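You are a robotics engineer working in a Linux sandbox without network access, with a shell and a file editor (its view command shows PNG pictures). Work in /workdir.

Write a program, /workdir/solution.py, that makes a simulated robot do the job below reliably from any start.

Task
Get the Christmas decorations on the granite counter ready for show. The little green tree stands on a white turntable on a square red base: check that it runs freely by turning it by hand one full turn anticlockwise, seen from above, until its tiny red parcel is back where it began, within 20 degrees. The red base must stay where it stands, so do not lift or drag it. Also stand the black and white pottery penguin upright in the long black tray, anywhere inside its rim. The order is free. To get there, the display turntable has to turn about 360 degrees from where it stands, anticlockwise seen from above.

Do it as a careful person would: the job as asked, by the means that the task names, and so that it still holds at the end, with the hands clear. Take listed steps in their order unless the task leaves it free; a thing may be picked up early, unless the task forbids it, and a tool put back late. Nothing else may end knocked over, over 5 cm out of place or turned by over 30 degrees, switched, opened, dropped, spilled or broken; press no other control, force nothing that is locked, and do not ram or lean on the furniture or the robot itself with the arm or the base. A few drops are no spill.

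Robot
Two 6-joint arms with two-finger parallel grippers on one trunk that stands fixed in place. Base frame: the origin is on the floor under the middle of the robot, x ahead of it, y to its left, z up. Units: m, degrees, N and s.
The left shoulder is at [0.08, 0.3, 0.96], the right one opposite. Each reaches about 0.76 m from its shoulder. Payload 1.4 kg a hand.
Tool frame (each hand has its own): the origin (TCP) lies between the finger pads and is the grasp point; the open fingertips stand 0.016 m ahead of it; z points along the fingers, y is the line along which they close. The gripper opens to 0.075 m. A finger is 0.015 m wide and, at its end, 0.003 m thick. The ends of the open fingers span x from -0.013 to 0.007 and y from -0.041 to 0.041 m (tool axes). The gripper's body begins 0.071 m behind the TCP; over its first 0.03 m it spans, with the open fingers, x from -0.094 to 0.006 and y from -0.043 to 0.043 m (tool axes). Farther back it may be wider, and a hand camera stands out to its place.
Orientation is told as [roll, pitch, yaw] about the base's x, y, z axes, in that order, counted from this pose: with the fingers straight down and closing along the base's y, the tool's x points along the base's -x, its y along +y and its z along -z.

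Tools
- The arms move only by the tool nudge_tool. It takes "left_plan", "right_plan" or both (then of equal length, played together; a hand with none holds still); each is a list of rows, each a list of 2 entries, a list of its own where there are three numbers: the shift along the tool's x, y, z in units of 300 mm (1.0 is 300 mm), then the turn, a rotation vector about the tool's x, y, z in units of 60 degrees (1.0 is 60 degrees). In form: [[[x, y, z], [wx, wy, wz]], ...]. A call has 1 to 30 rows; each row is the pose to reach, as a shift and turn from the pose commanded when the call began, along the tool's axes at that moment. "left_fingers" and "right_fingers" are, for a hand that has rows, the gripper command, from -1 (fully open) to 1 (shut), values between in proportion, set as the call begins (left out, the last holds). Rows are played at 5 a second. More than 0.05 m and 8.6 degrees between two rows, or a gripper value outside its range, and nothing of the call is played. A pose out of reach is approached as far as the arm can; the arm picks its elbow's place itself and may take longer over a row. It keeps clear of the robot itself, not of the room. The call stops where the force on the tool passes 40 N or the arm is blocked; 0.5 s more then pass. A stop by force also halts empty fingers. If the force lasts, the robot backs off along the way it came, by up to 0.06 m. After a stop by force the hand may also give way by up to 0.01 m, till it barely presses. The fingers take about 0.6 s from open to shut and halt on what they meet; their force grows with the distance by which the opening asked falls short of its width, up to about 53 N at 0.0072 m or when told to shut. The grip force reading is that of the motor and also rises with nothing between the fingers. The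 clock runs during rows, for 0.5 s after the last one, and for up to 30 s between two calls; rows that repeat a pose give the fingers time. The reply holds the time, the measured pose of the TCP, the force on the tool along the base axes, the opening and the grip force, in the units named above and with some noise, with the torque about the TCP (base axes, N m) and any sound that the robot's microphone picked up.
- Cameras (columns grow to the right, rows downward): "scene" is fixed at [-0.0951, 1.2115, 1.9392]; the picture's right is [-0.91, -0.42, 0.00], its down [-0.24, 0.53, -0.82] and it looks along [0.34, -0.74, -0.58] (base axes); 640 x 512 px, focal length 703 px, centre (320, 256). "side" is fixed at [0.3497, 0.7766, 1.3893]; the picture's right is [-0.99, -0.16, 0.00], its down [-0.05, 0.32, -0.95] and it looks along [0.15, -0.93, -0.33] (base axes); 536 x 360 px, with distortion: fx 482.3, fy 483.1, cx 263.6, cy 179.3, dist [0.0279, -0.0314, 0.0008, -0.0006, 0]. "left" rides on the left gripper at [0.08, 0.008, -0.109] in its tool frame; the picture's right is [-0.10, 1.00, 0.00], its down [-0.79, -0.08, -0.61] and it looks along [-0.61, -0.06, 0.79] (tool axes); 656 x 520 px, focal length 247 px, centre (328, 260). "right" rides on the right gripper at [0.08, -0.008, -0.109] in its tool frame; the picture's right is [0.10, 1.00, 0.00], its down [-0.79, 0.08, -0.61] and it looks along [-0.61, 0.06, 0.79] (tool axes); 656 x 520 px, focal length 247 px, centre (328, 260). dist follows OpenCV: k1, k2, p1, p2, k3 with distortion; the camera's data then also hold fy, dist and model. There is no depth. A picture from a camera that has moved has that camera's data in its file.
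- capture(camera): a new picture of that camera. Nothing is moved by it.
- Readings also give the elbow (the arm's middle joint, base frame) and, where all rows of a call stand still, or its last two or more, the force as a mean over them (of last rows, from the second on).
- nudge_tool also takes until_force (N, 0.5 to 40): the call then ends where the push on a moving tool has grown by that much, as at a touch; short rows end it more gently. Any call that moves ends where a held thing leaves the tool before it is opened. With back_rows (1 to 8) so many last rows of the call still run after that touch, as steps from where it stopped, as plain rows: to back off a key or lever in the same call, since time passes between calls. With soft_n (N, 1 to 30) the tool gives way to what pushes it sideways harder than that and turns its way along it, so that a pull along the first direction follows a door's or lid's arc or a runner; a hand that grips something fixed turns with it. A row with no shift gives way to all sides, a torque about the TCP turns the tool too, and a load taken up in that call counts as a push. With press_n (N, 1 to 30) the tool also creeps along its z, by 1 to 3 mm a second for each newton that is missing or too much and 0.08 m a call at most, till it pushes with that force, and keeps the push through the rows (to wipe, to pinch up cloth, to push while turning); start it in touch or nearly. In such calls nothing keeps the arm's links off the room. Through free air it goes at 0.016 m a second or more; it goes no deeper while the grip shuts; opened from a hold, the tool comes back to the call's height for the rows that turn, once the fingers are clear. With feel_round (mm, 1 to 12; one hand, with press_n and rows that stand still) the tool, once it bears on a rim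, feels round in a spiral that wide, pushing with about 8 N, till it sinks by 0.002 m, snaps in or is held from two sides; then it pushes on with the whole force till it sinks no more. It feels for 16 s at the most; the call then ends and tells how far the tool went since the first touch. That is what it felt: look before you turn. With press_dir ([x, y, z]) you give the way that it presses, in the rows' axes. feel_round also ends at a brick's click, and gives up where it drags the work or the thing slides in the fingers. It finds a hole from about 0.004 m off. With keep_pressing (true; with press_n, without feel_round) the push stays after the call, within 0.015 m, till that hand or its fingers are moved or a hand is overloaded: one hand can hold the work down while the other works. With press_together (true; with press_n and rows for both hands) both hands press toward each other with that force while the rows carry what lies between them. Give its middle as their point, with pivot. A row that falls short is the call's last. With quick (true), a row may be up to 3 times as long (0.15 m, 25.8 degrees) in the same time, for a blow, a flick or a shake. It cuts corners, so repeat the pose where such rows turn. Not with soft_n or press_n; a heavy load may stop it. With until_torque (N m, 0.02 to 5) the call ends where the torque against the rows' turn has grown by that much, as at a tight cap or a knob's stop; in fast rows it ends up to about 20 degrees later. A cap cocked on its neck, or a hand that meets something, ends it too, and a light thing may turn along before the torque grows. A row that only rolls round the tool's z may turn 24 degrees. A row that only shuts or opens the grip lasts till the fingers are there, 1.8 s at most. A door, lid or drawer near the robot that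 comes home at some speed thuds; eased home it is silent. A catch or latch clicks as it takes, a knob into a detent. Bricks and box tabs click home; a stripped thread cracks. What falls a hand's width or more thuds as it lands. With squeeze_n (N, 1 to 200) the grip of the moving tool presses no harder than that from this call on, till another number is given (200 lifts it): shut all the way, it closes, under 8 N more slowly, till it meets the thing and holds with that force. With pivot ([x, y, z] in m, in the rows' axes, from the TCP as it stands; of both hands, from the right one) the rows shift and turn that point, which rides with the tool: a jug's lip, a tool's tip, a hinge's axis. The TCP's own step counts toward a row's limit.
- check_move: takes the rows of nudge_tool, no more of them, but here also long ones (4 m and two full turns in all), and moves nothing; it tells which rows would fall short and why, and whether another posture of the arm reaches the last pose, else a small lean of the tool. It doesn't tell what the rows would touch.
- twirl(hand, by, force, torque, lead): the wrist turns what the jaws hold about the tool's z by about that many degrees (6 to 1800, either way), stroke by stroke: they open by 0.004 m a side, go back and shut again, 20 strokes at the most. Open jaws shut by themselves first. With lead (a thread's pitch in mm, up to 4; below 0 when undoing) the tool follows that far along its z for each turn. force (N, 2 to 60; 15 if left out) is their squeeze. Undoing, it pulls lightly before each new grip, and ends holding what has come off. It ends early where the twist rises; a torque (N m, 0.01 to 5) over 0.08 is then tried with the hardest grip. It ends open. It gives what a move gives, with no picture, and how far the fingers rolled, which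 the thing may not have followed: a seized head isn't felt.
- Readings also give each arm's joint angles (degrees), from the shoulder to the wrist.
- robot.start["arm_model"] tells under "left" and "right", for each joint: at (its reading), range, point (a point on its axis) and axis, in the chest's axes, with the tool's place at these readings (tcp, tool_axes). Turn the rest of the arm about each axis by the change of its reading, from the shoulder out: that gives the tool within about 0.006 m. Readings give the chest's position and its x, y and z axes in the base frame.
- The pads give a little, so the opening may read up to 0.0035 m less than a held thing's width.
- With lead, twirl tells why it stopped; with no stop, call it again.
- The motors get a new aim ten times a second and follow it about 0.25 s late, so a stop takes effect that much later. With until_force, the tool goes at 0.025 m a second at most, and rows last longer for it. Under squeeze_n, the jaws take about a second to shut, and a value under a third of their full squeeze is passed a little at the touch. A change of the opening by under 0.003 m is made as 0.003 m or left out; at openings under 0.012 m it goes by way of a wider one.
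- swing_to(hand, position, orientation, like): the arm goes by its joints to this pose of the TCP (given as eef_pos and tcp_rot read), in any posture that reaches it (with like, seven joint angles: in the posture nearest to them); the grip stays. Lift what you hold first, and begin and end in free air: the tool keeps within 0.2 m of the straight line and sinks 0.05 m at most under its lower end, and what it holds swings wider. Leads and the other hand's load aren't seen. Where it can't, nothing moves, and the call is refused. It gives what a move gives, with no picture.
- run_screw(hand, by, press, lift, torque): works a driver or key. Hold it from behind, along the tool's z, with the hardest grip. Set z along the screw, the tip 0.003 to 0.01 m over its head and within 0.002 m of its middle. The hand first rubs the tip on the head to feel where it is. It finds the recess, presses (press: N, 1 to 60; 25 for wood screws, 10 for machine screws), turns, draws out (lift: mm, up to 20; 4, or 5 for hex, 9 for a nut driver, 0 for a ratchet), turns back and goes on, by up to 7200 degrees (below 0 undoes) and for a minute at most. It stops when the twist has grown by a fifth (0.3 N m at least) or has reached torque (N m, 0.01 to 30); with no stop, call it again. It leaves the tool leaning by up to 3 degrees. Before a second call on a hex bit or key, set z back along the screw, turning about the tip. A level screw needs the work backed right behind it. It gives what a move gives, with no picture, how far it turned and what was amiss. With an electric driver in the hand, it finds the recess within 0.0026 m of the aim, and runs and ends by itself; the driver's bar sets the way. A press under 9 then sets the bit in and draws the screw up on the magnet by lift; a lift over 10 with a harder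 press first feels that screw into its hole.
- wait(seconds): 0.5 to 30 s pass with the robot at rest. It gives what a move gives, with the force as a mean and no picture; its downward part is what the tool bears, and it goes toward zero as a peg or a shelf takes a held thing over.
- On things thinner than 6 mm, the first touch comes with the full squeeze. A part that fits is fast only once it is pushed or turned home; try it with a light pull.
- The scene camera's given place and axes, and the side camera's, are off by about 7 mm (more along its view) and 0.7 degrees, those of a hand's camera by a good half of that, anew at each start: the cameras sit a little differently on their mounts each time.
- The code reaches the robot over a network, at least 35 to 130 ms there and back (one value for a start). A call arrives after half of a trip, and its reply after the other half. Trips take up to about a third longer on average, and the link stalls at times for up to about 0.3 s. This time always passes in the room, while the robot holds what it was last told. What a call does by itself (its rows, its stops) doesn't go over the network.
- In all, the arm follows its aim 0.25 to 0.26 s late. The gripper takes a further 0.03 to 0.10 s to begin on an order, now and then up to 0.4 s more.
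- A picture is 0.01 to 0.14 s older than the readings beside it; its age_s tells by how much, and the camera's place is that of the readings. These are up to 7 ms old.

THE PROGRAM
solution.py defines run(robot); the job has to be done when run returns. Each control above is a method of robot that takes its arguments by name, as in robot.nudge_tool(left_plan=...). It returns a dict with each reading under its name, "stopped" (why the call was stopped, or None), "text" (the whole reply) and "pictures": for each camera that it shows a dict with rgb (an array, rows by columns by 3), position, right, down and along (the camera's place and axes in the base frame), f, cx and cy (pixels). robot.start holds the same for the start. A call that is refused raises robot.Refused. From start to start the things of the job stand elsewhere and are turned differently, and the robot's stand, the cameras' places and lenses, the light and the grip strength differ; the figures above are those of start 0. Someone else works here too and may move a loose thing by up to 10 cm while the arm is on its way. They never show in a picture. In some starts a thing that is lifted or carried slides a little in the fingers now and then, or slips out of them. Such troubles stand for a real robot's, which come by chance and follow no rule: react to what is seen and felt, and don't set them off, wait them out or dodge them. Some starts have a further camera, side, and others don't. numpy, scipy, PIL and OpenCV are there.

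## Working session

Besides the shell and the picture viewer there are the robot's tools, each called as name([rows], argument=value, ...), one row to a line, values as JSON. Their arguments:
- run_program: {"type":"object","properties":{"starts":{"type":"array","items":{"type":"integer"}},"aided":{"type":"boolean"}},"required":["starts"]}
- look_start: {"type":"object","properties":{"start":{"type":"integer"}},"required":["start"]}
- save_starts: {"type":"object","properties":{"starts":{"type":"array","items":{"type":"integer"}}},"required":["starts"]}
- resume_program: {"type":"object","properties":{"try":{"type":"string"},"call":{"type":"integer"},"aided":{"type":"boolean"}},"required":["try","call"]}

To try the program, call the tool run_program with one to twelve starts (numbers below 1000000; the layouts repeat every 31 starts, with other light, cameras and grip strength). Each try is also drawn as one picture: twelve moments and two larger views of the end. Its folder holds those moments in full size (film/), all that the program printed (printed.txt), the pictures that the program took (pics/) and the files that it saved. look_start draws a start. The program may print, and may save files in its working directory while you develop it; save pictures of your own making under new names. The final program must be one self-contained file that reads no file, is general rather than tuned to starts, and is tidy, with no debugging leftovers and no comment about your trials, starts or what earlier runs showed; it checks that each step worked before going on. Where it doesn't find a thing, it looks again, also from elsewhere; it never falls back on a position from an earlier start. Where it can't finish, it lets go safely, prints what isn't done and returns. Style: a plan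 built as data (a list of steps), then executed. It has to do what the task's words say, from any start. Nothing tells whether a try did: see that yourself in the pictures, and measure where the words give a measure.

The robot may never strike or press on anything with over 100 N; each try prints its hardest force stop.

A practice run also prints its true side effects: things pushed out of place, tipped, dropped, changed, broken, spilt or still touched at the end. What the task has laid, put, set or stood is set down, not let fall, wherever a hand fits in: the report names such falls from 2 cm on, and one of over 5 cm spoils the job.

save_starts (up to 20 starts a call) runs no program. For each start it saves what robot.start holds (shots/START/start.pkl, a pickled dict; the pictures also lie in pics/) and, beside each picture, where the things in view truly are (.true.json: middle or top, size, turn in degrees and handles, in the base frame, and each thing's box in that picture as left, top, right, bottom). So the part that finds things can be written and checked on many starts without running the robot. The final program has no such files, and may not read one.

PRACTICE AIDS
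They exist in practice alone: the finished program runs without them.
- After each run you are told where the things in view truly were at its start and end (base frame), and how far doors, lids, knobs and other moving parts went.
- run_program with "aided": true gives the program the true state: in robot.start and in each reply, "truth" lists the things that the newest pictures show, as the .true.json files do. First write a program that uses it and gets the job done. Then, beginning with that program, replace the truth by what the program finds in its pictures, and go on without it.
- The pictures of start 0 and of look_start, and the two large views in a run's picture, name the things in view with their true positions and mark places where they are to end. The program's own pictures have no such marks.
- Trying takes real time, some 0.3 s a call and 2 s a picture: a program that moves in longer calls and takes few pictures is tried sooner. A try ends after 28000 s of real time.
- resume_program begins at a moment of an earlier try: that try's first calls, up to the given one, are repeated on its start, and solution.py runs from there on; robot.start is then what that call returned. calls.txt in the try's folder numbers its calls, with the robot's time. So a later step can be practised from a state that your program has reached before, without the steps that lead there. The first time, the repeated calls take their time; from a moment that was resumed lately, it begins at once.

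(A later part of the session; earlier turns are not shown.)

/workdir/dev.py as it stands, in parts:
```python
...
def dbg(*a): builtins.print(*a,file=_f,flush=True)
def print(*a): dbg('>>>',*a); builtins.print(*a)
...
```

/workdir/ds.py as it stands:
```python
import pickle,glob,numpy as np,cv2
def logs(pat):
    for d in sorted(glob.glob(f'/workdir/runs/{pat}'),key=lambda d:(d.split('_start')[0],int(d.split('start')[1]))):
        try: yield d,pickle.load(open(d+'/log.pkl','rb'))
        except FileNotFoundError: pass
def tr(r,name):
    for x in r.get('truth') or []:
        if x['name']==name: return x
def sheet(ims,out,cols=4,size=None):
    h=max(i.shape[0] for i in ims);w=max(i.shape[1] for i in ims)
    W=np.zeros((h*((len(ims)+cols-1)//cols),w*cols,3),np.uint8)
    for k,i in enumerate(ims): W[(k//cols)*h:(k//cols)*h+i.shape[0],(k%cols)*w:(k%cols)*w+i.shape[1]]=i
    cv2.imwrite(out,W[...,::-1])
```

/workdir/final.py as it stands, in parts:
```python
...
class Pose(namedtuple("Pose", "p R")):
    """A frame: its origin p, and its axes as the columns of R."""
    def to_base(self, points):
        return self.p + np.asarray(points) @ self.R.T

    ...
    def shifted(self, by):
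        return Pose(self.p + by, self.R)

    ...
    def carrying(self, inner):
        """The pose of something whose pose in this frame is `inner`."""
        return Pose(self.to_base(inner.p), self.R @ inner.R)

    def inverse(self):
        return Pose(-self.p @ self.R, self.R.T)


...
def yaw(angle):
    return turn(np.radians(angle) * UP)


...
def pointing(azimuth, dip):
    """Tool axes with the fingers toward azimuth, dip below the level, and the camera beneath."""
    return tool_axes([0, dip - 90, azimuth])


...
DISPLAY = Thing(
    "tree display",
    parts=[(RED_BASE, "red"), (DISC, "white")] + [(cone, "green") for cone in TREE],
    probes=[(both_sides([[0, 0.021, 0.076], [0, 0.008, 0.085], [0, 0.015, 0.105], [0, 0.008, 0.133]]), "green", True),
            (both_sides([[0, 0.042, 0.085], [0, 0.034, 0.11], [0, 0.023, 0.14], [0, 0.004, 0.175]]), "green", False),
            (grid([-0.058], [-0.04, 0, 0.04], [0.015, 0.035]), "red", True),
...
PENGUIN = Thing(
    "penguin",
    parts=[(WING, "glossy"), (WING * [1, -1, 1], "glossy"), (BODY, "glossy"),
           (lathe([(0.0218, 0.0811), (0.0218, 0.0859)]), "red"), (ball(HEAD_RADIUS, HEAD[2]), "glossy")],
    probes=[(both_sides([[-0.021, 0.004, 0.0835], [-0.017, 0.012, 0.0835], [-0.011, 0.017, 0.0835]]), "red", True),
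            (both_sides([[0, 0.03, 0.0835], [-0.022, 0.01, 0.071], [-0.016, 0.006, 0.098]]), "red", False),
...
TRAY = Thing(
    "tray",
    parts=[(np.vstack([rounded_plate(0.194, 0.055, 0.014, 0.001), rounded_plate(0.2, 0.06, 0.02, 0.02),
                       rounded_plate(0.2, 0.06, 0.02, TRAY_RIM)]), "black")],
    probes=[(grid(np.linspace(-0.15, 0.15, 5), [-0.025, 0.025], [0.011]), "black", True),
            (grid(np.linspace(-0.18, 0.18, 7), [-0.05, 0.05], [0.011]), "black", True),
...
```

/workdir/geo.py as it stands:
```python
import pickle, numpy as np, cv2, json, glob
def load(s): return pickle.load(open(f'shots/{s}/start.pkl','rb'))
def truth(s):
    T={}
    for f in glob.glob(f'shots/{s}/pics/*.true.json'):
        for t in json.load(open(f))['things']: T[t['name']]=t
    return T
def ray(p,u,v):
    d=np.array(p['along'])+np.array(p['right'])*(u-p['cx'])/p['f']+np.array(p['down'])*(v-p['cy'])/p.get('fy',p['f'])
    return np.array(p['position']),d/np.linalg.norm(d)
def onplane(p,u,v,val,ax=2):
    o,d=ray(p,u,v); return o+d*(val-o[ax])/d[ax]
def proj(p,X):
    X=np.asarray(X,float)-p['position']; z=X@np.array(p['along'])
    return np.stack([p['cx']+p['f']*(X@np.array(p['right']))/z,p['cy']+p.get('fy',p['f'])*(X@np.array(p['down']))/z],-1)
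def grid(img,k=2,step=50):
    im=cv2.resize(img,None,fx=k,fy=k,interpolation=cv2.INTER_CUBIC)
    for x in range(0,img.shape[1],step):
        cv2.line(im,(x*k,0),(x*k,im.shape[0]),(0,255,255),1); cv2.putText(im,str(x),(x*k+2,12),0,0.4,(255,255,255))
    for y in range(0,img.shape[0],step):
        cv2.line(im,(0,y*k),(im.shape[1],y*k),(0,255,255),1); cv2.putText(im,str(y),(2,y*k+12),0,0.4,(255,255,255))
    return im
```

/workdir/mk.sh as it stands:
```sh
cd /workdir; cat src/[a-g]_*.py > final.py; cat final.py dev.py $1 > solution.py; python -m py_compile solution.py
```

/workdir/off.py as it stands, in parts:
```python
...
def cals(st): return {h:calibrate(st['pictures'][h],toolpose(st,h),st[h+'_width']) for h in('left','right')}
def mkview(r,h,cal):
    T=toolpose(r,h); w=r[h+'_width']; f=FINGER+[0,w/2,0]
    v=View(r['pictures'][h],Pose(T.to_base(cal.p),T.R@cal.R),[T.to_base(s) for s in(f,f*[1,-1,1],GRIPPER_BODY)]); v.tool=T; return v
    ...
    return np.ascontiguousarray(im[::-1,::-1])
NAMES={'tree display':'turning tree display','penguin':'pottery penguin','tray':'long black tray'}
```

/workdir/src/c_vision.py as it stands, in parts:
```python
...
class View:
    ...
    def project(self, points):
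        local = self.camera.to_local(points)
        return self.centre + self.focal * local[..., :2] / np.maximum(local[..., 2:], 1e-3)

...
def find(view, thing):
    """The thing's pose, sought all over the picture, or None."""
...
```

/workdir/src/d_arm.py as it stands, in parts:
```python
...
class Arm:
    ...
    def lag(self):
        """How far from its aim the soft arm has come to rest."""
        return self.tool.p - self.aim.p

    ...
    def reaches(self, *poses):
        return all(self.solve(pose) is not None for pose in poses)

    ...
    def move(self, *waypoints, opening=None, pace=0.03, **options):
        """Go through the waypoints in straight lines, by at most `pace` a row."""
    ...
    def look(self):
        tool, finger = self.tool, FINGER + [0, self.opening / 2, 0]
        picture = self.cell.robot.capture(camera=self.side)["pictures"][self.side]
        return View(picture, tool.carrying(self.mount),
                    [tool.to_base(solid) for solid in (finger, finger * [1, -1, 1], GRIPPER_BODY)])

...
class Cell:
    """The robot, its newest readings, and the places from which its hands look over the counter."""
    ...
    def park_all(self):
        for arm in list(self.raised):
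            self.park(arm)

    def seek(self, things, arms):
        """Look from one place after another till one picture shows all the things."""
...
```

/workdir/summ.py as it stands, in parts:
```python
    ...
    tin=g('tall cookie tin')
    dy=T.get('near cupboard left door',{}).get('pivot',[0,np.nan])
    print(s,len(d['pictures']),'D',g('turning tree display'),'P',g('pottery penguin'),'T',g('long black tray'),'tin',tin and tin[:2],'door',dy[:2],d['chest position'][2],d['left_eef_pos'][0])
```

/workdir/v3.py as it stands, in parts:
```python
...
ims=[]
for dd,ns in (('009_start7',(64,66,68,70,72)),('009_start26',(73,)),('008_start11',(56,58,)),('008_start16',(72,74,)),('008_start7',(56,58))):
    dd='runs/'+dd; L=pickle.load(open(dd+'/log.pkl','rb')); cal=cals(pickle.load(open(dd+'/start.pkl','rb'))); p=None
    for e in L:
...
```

View /workdir/pics/v6.png

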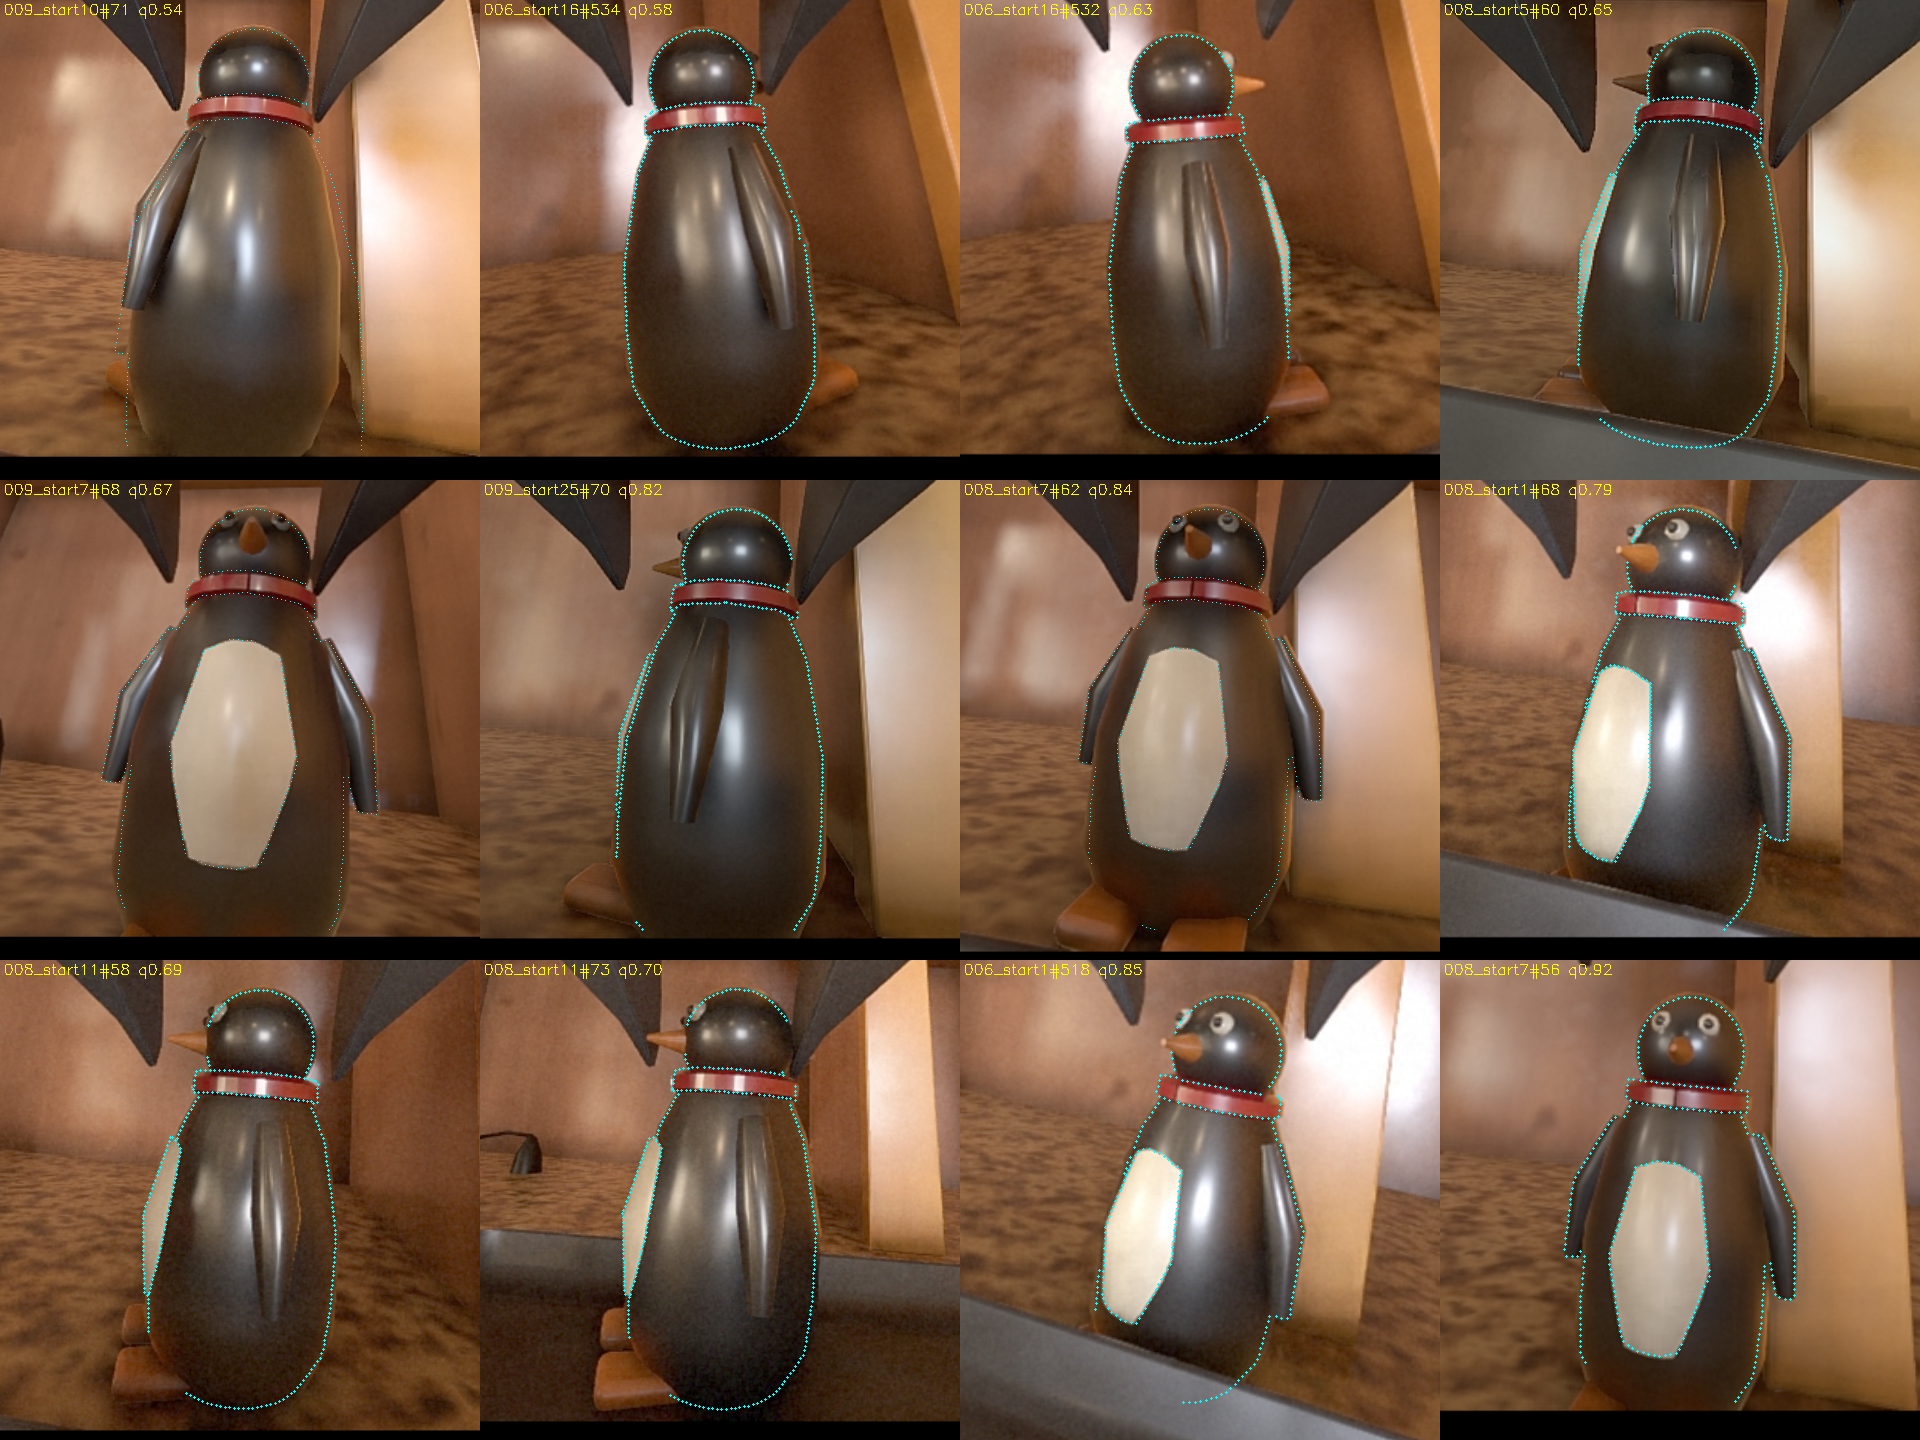

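```bash
cd /workdir && cat > v7.py <<'E'
from off import *
import geo
ims=[];ims2=[]
for dd,n in (('009_start2',75),('009_start7',62),('009_start26',71),('008_start11',52)):
    s=int(dd.split('start')[1]); dd='runs/'+dd; L=pickle.load(open(dd+'/log.pkl','rb')); cal=cals(pickle.load(open(dd+'/start.pkl','rb')))
    e=[e for e in L if e[3]==n][0]; v=mkview(e[2],e[1],cal[e[1]]); t=find(v,TRAY); T=tr(e[2],'long black tray')
    Tt=Pose(np.array(T['centre'])-[0,0,.011],yaw(T['yaw']))
    if (t.R[:,0]@Tt.R[:,0])<0: t=Pose(t.p,t.R@yaw(180))
    M=t.carrying(Tt.inverse()); door=np.array(geo.truth(s)['near cupboard left door']['centre'])*[1,1,0]-[.493,.448,0]
    print(s,door)
    x=.95-np.arange(500)*.001; y=.4-np.arange(900)*.001
    def rect(X):
        uv=v.project(M.to_base(X+door)).astype(np.float32); im=cv2.remap(v.rgb,uv[...,0],uv[...,1],cv2.INTER_CUBIC); im=(255*(np.clip(im,0,255)/255)**.7).astype(np.uint8)
        for a in range(0,900,50):
            for b in range(0,500,50): cv2.circle(im,(a,b),1,(0,255,255),-1)
            cv2.putText(im,f'{.4-a*.001:.2f}',(a,496),0,.35,(0,255,255))
        return im
    im=rect(np.stack(np.broadcast_arrays(x[:,None],y[None,:],.934),-1))
    for b in range(0,500,50): cv2.putText(im,f'{.95-b*.001:.2f}',(2,b+4),0,.4,(0,255,255))
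    ims.append(im); z=.934+.45-np.arange(500)*.001
    im=rect(np.stack(np.broadcast_arrays(.68,y[None,:],z[:,None]),-1))
    for b in range(0,500,50): cv2.putText(im,f'{.45-b*.001:.2f}',(2,b+4),0,.4,(0,255,255))
    ims.append(im)
sheet(ims[:6],'pics/v7.png',2)
E
python v7.py; python - <<'E'
from geo import *
print(sorted({tuple(truth(s)['near cupboard left door']['centre'][:2]) for s in range(31)}))
E
```

```text
2 [ 0.   -0.05  0.  ]
7 [ 0.05 -0.15  0.  ]
26 [0.05 0.   0.  ]
11 [ 0.  -0.2  0. ]Traceback (most recent call last):
  File "<stdin>", line 2, in <module>
KeyError: 'near cupboard left door'
```

View /workdir/pics/v7.png

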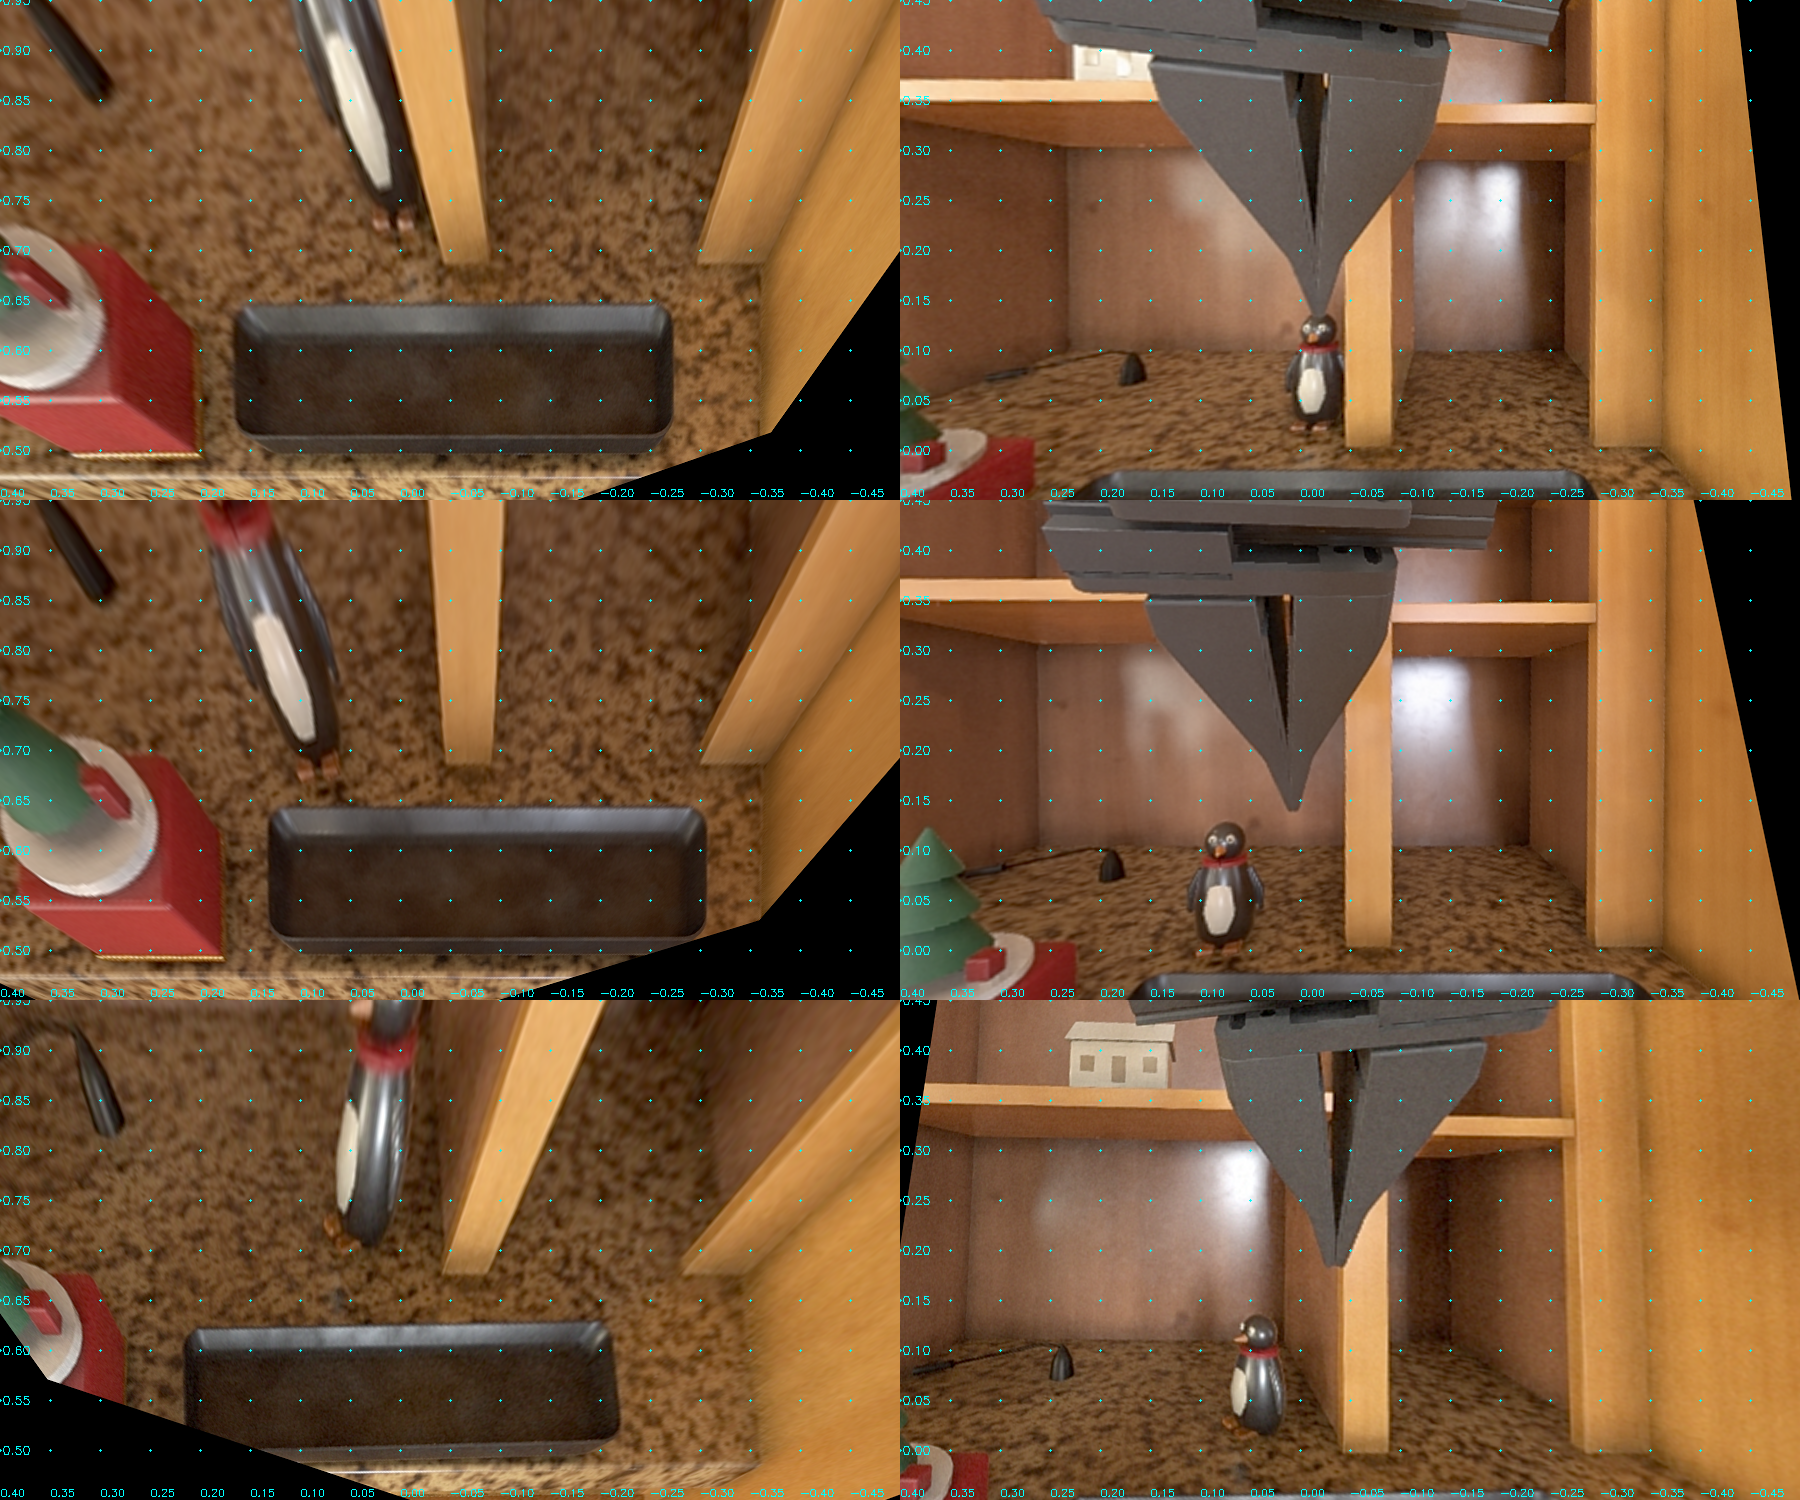

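```bash
cd /workdir && cat > r1.py <<'E'
from off import *
import geo
exec(open('src/d_arm.py').read())
st=geo.load(0)
class R: start=st
cell=Cell(R)
if __name__=='__main__':
    print(st['arm_model']['left']['range'])
    for arm in (cell.left,):
        for z in (1.0356,1.08):
          for dip in (0,5,10,15,20,26):
            row=[]
            for off_ in (0,10,20,30,40):
                r=.6
                while arm.reaches(Pose(np.array([.08+r,.3,z]),pointing(off_,dip))): r+=.002
                row.append(round(r-.002,3))
            print(z,dip,row)
    for s in range(31):
        T=geo.truth(s); k='near cupboard left door'
        print(s,T[k]['centre'][:2] if k in T else None,T['left stocking holder']['centre'][:2] if 'left stocking holder' in T else None,end='; ')
E
python r1.py
```

```text
[[-148.0, 173.0], [-88.0, 118.0], [0.0, 0.0], [2.0, 175.0], [-88.0, 88.0], [2.0, 178.0], [-118.0, 118.0]]
1.0356 0 [0.742, 0.738, 0.73, 0.714, 0.694]
1.0356 5 [0.732, 0.728, 0.72, 0.704, 0.684]
1.0356 10 [0.718, 0.716, 0.706, 0.692, 0.67]
1.0356 15 [0.704, 0.7, 0.692, 0.676, 0.654]
1.0356 20 [0.686, 0.684, 0.674, 0.658, 0.636]
1.0356 26 [0.664, 0.66, 0.652, 0.636, 0.614]
1.08 0 [0.73, 0.726, 0.716, 0.702, 0.68]
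1.08 5 [0.716, 0.714, 0.704, 0.688, 0.668]
1.08 10 [0.702, 0.7, 0.69, 0.674, 0.652]
1.08 15 [0.686, 0.682, 0.672, 0.656, 0.634]
1.08 20 [0.666, 0.662, 0.652, 0.636, 0.614]
1.08 26 [0.64, 0.636, 0.626, 0.61, 0.598]
0 [0.493, 0.348] [0.245, -0.59]; 1 [0.493, 0.448] [0.245, -0.49]; 2 [0.493, 0.398] [0.245, -0.54]; 3 [0.493, 0.398] None; 4 [0.493, 0.448] [0.245, -0.49]; 5 [0.493, 0.448] [0.245, -0.49]; 6 None [0.245, -0.49]; 7 [0.543, 0.298] [0.295, -0.64]; 8 [0.493, 0.348] [0.245, -0.59]; 9 [0.493, 0.248] [0.245, -0.69]; 10 [0.493, 0.448] [0.245, -0.49]; 11 [0.493, 0.248] [0.245, -0.69]; 12 [0.493, 0.248] [0.245, -0.69]; 13 [0.543, 0.398] [0.295, -0.54]; 14 None [0.245, -0.49]; 15 [0.493, 0.398] [0.245, -0.54]; 16 [0.493, 0.398] [0.245, -0.54]; 17 [0.493, 0.398] [0.245, -0.54]; 18 [0.493, 0.398] [0.245, -0.54]; 19 [0.493, 0.348] [0.245, -0.59]; 20 [0.493, 0.248] [0.245, -0.69]; 21 [0.543, 0.298] None; 22 [0.493, 0.398] [0.245, -0.54]; 23 [0.493, 0.248] [0.245, -0.69]; 24 [0.543, 0.448] [0.295, -0.49]; 25 [0.543, 0.298] [0.295, -0.64]; 26 [0.543, 0.448] [0.295, -0.49]; 27 [0.493, 0.448] [0.245, -0.49]; 28 [0.493, 0.448] None; 29 [0.493, 0.448] [0.245, -0.49]; 30 [0.493, 0.448] [0.245, -0.49]; 
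```

```bash
cd /workdir && cat > x2.py <<'E'


def _run(robot):
    cell=Cell(robot); arm=cell.left
    view,(d,)=cell.seek([DISPLAY],[arm]); dbg('display',d.p)
    for dip in (0,10,20):
        P=lambda z: Pose(np.array([.70-.002*dip,.165,z]),pointing(0,dip))
        arm.move(P(1.12).shifted([-.06,0,0]),P(1.08),opening=.054); v=arm.look(); find(v,PENGUIN); find(v,DISPLAY)
        z0=1.05-.002*dip; arm.move(P(z0),pace=.01)
        for z in np.arange(z0,z0-.075,-.005):
            arm.move(P(z))
            if arm.lag[2]>.014: break
        v=arm.look(); find(v,PENGUIN); dbg('CAMERA at',v.camera.p)
        arm.move(P(1.1),pace=.01)
    arm.move(P(1.12).shifted([-.1,0,0])); cell.park_all()
E
sh mk.sh x2.py
```

```text
(no output)
```

run_program(starts=[13], aided=true)

```text
start 13: the program ran to its end; ended at 64 s after 44 calls; force stops 0; side effects: none; picture: runs/010_start13/film.png
truly, at the start (base frame, m): display turntable middle [0.6, 0.289, 1.014], turned to 0.0 degrees (shut 0.0, open 360.0); pottery penguin middle [0.721, 0.054, 0.994], turned -89.0 degrees; black tray top [0.588, -0.1, 0.938], turned 89.0 degrees; turning tree display middle [0.6, 0.29, 0.959], turned -90.0 degrees; turning display switch middle [0.595, 0.353, 0.958], slid to 0.0 (shut 0.0, open 0.01); left stocking holder middle [0.295, -0.54, 0.893], turned -90.0 degrees; stocking loop middle [0.26, -0.541, 0.844], turned -91.0 degrees; long black tray middle [0.588, -0.1, 0.945], turned 89.0 degrees; tall cookie tin middle [0.65, 0.535, 1.048], turned -90.0 degrees; left christmas stocking middle [0.262, -0.538, 0.558], its own corners [[0.299, -0.442, 0.457], [0.246, -0.58, 0.342], [0.217, -0.652, 0.735], [0.262, -0.538, 0.821]], 20% lying open; near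 cupboard left door middle [0.543, 0.398, 0.509], turned to 0.0 degrees (shut 0.0, open 88.0); cookie tin lid middle [0.65, 0.535, 1.155], turned -90.0 degrees; near cupboard right door middle [0.543, -0.12, 0.509], turned to 0.0 degrees (shut 0.0, open 88.0)
truly, at the end (base frame, m): display turntable middle [0.6, 0.289, 1.014], turned to 0.0 degrees (shut 0.0, open 360.0); pottery penguin middle [0.721, 0.054, 0.994], turned -89.0 degrees; black tray top [0.588, -0.1, 0.938], turned 89.0 degrees; left stocking holder middle [0.295, -0.54, 0.893], turned -90.0 degrees; stocking loop middle [0.26, -0.541, 0.844], turned -91.0 degrees; long black tray middle [0.588, -0.1, 0.945], turned 89.0 degrees; turning tree display middle [0.6, 0.29, 0.959], turned -90.0 degrees; turning display switch middle [0.595, 0.353, 0.958], slid to 0.0 (shut 0.0, open 0.01); left christmas stocking middle [0.262, -0.538, 0.558], its own corners [[0.299, -0.442, 0.457], [0.246, -0.58, 0.342], [0.217, -0.652, 0.735], [0.262, -0.538, 0.821]], 20% lying open; tall cookie tin middle [0.65, 0.535, 1.048], turned -90.0 degrees; near cupboard right door middle [0.543, -0.12, 0.509], turned to 0.0 degrees (shut 0.0, open 88.0)
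truly, parts that move: display turntable turns from 0 (shut) to 360 (open) degrees: 0 at the start, 0 to 0 on the way, 0 at the end; turning display switch slides from 0 (shut) to 10 (open) mm: 0 at the start, 0 to 0 on the way, 0 at the end; near cupboard left door turns from 0 (shut) to 88 (open) degrees: 0 at the start, 0 to 0 on the way, 0 at the end; near cupboard right door turns from 0 (shut) to 88 (open) degrees: 0 at the start, 0 to 0 on the way, 0 at the end
```

```bash
cd /workdir && cut -c1-175 runs/010_start13/out.txt
```

```text
#1 t=2.1 seek/bring l at [0.3104 0.2709 0.9997] dip 80 az -2 lag [ 0.4  0.9 -0.3] [-0.3  0.1 -0.1] F [6.0, 0.8, 3.5] w 0.0 g 39.8 el 102.9 
#2 t=4.6 seek/bring l at [0.3787 0.2411 1.1441] dip 46 az -5 lag [-1.3  1.1 -5.9] [0.  1.4 0.1] F [0.0, 0.4, -1.1] w 0.0 g 39.2 el 83.1 
    find tree display: [0.6002 0.2917 0.9292] tilt 1 q 0.97 l 1.00 tier in tool [-96.   68.2 211.8] | true [0.6, 0.29, 0.959] -90.0 0
display [0.6002 0.2917 0.9292]
#4 t=8.5  l at [0.6961 0.1655 1.0802] dip 0 az 0 lag [-3.9  0.5  0.2] [-0.2  0.3  0.2] F [-6.3, 1.3, -0.8] w 0.0538 g 0.0 el 81.7 
    find penguin: [0.7324 0.0512 0.9307] tilt 1 q 0.68 l 0.43 head in tool [  48.2 -113.1   35.1] | true [0.721, 0.054, 0.994] -89.0 0
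    find tree display: NONE | true [0.6, 0.29, 0.959] -90.0 0
#6 t=10.9  l at [0.6994 0.1646 1.0595] dip -1 az 0 lag [-0.6 -0.4  9.5] [-0.5 -0.6  0.1] F [0.2, -0.8, 1.5] w 0.0538 g 0.1 el 84.1 
#7 t=11.9  l at [0.6994 0.1646 1.0593] dip -1 az 0 lag [-0.6 -0.4  9.3] [-0.5 -0.5  0.1] F [0.9, -1.6, 2.0] w 0.0538 g 0.2 el 84.1 
#8 t=12.9  l at [0.6993 0.1644 1.0548] dip -1 az 0 lag [-0.7 -0.6  9.8] [-0.5 -0.6  0.1] F [-0.2, -0.9, 2.6] w 0.0538 g 0.0 el 84.8 
#9 t=14.0  l at [0.6986 0.1648 1.0508] dip -1 az 0 lag [-1.4 -0.2 10.8] [-0.6 -0.7  0.2] F [2.0, -0.5, 2.4] w 0.0538 g 0.0 el 85.6 
#10 t=15.0  l at [0.6988 0.1648 1.0447] dip -1 az 0 lag [-1.2 -0.2  9.7] [-0.5 -0.5  0.1] F [-0.4, 0.0, 1.5] w 0.0538 g 0.0 el 86.1 
#11 t=16.0  l at [0.6993 0.1643 1.0401] dip -1 az 0 lag [-0.7 -0.7 10.1] [-0.5 -0.6  0.2] F [1.1, -0.6, 1.3] w 0.0538 g 0.0 el 86.5 
#12 t=17.0  l at [0.6994 0.1646 1.0362] dip -1 az 0 lag [-0.6 -0.4 11.2] [-0.5 -0.7  0.2] F [-0.1, -0.3, 1.7] w 0.0538 g 0.0 el 86.9 
#13 t=18.1  l at [0.6994 0.1645 1.0373] dip -2 az 0 lag [-0.6 -0.5 17.3] [-0.8 -1.6  0.2] F [0.7, -0.3, 3.3] w 0.0538 g 0.0 el 87.4 
    find penguin: [0.7185 0.0614 0.9276] tilt 5 q 0.55 l 0.70 head in tool [  10.8 -108.1   25.6] | true [0.721, 0.054, 0.994] -89.0 0
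CAMERA at [0.5948 0.1722 0.9571]
#15 t=21.6  l at [0.7011 0.1642 1.0862] dip 1 az 0 lag [  1.1  -0.8 -13.8] [-0.   1.   0.2] F [-0.1, 0.6, -2.6] w 0.0538 g 0.2 el 78.1 
#16 t=23.7  l at [0.6767 0.1657 1.0806] dip 10 az 0 lag [-3.3  0.7  0.6] [0.2 0.1 0.2] F [-6.8, 1.0, -1.9] w 0.0538 g 0.0 el 77.3 
    find penguin: [0.7277 0.0546 0.9295] tilt 1 q 0.71 l 0.52 head in tool [  39.4 -111.7   59.6] | true [0.721, 0.054, 0.994] -89.0 0
    find tree display: NONE | true [0.6, 0.29, 0.959] -90.0 0
#18 t=26.6  l at [0.6792 0.1648 1.0395] dip 9 az 0 lag [-0.8 -0.2  9.5] [-0.1 -0.8  0.1] F [1.0, -1.0, 2.4] w 0.0538 g 0.1 el 84.4 
#19 t=27.6  l at [0.6792 0.1648 1.0394] dip 9 az 0 lag [-0.8 -0.2  9.4] [-0.1 -0.7  0.2] F [1.1, -0.7, 1.2] w 0.0538 g 0.1 el 84.5 
#20 t=28.6  l at [0.6797 0.1646 1.035 ] dip 9 az 0 lag [-0.3 -0.4 10. ] [-0.1 -0.8  0.2] F [0.8, -0.6, 1.8] w 0.0538 g 0.1 el 85.0 
#21 t=29.6  l at [0.6797 0.1645 1.0296] dip 9 az 0 lag [-0.3 -0.5  9.6] [-0.1 -0.7  0.2] F [-0.2, 0.6, 2.0] w 0.0538 g 0.1 el 85.6 
#22 t=30.6  l at [0.6792 0.164  1.024 ] dip 9 az 0 lag [-0.8 -1.   9. ] [-0.1 -0.7  0.2] F [0.5, -0.8, 1.9] w 0.0538 g 0.1 el 86.5 
#23 t=31.7  l at [0.6792 0.1646 1.0194] dip 9 az 0 lag [-0.8 -0.4  9.4] [-0.1 -0.7  0.2] F [0.9, -0.2, 2.3] w 0.0538 g 0.0 el 87.1 
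#24 t=32.7  l at [0.6792 0.1646 1.015 ] dip 9 az 0 lag [-0.8 -0.4 10. ] [-0.1 -0.7  0.2] F [-0.2, -1.2, 2.5] w 0.0538 g 0.0 el 87.7 
#25 t=33.7  l at [0.6804 0.1641 1.0151] dip 9 az 0 lag [ 0.4 -0.9 15.1] [-0.3 -1.3  0.2] F [1.4, -0.7, 2.5] w 0.0538 g 0.0 el 88.0 
    find penguin: [0.7217 0.0592 0.9289] tilt 4 q 0.53 l 0.86 head in tool [ -21.5 -109.7   43.9] | true [0.721, 0.054, 0.994] -89.0 0
CAMERA at [0.5631 0.1726 0.955 ]
#27 t=38.4  l at [0.6819 0.1647 1.0864] dip 11 az 0 lag [  1.9  -0.3 -13.6] [0.4 0.9 0.2] F [0.1, 0.0, -3.0] w 0.0538 g 0.0 el 72.8 
#28 t=40.4  l at [0.6553 0.1646 1.0809] dip 20 az 0 lag [-4.7 -0.4  0.9] [-0.1  0.3  0.2] F [-6.2, 2.6, -1.2] w 0.0538 g 0.0 el 68.9 
    find penguin: [0.7242 0.0558 0.9288] tilt 2 q 0.70 l 0.74 head in tool [  22.8 -109.8   84.4] | true [0.721, 0.054, 0.994] -89.0 0
    find tree display: NONE | true [0.6, 0.29, 0.959] -90.0 0
#30 t=43.6  l at [0.6596 0.1635 1.0189] dip 19 az 0 lag [-0.4 -1.5  8.9] [-0.4 -0.8  0.3] F [-0.2, 0.6, 3.0] w 0.0538 g 0.0 el 82.1 
#31 t=44.7  l at [0.6596 0.1636 1.0187] dip 19 az 0 lag [-0.4 -1.4  8.7] [-0.4 -0.8  0.3] F [0.5, -0.8, 1.8] w 0.0538 g 0.1 el 82.2 
#32 t=45.7  l at [0.6601 0.1642 1.0135] dip 19 az 0 lag [ 0.1 -0.8  8.5] [-0.4 -0.7  0.2] F [1.0, -1.5, 1.7] w 0.0538 g 0.0 el 82.7 
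#33 t=46.7  l at [0.6601 0.1643 1.0087] dip 19 az 0 lag [ 0.1 -0.7  8.7] [-0.4 -0.7  0.2] F [-0.2, -0.2, 1.4] w 0.0538 g 0.1 el 83.5 
#34 t=47.8  l at [0.6605 0.1642 1.0038] dip 19 az 0 lag [ 0.5 -0.8  8.8] [-0.4 -0.8  0.3] F [0.7, 0.1, 1.7] w 0.0538 g 0.0 el 84.2 
#35 t=48.8  l at [0.6601 0.1643 1.    ] dip 19 az 0 lag [ 0.1 -0.7 10. ] [-0.4 -0.8  0.3] F [0.6, -0.9, 1.3] w 0.0538 g 0.0 el 84.9 
#36 t=49.8  l at [0.6598 0.1645 0.995 ] dip 19 az 0 lag [-0.2 -0.5 10. ] [-0.4 -0.8  0.3] F [-0.3, -0.8, 2.1] w 0.0538 g 0.0 el 85.8 
#37 t=50.8  l at [0.66   0.1642 0.9901] dip 19 az 0 lag [ 0.  -0.8 10.1] [-0.4 -0.8  0.3] F [-0.4, -0.6, 2.1] w 0.0538 g 0.0 el 86.3 
#38 t=51.8  l at [0.6602 0.1638 0.9845] dip 19 az 0 lag [ 0.2 -1.2  9.5] [-0.4 -0.8  0.3] F [0.3, -0.4, 2.4] w 0.0538 g 0.0 el 86.9 
#39 t=52.8  l at [0.6602 0.1632 0.9823] dip 19 az 0 lag [ 0.2 -1.8 12.3] [-0.5 -0.9  0.2] F [1.4, -0.7, 5.8] w 0.0538 g 0.1 el 87.4 
#40 t=53.8  l at [0.6604 0.1637 0.9822] dip 19 az 0 lag [ 0.4 -1.3 17.2] [-0.5 -1.   0.2] F [0.2, 0.5, 7.6] w 0.0538 g 0.0 el 87.4 
    find penguin: [0.7489 0.047  0.9386] tilt 13 q 0.59 l 0.19 head in tool [ -73.3 -111.8   45. ] | true [0.721, 0.054, 0.994] -89.0 0
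CAMERA at [0.5343 0.1722 0.944 ]
#42 t=59.4  l at [0.6603 0.1643 1.0944] dip 20 az 0 lag [ 0.3 -0.7 -5.6] [-0.1  0.2  0.1] F [-1.5, -0.4, -2.5] w 0.0538 g 0.1 el 63.5 
#43 t=61.0  l at [0.5641 0.1668 1.1177] dip 20 az -0 lag [ 4.1  1.8 -2.3] [ 0.2  0.2 -0.2] F [3.8, -1.4, 2.7] w 0.0538 g 0.1 el 88.3 
#44 t=64.4 park_all/park l at [0.3113 0.2691 1.0029] dip 79 az 1 lag [ 1.3 -0.9  2.9] [ 0.2 -1.   0. ] F [0.0, 0.0, 1.1] w 0.0538 g 0.0 el 102.8 
```

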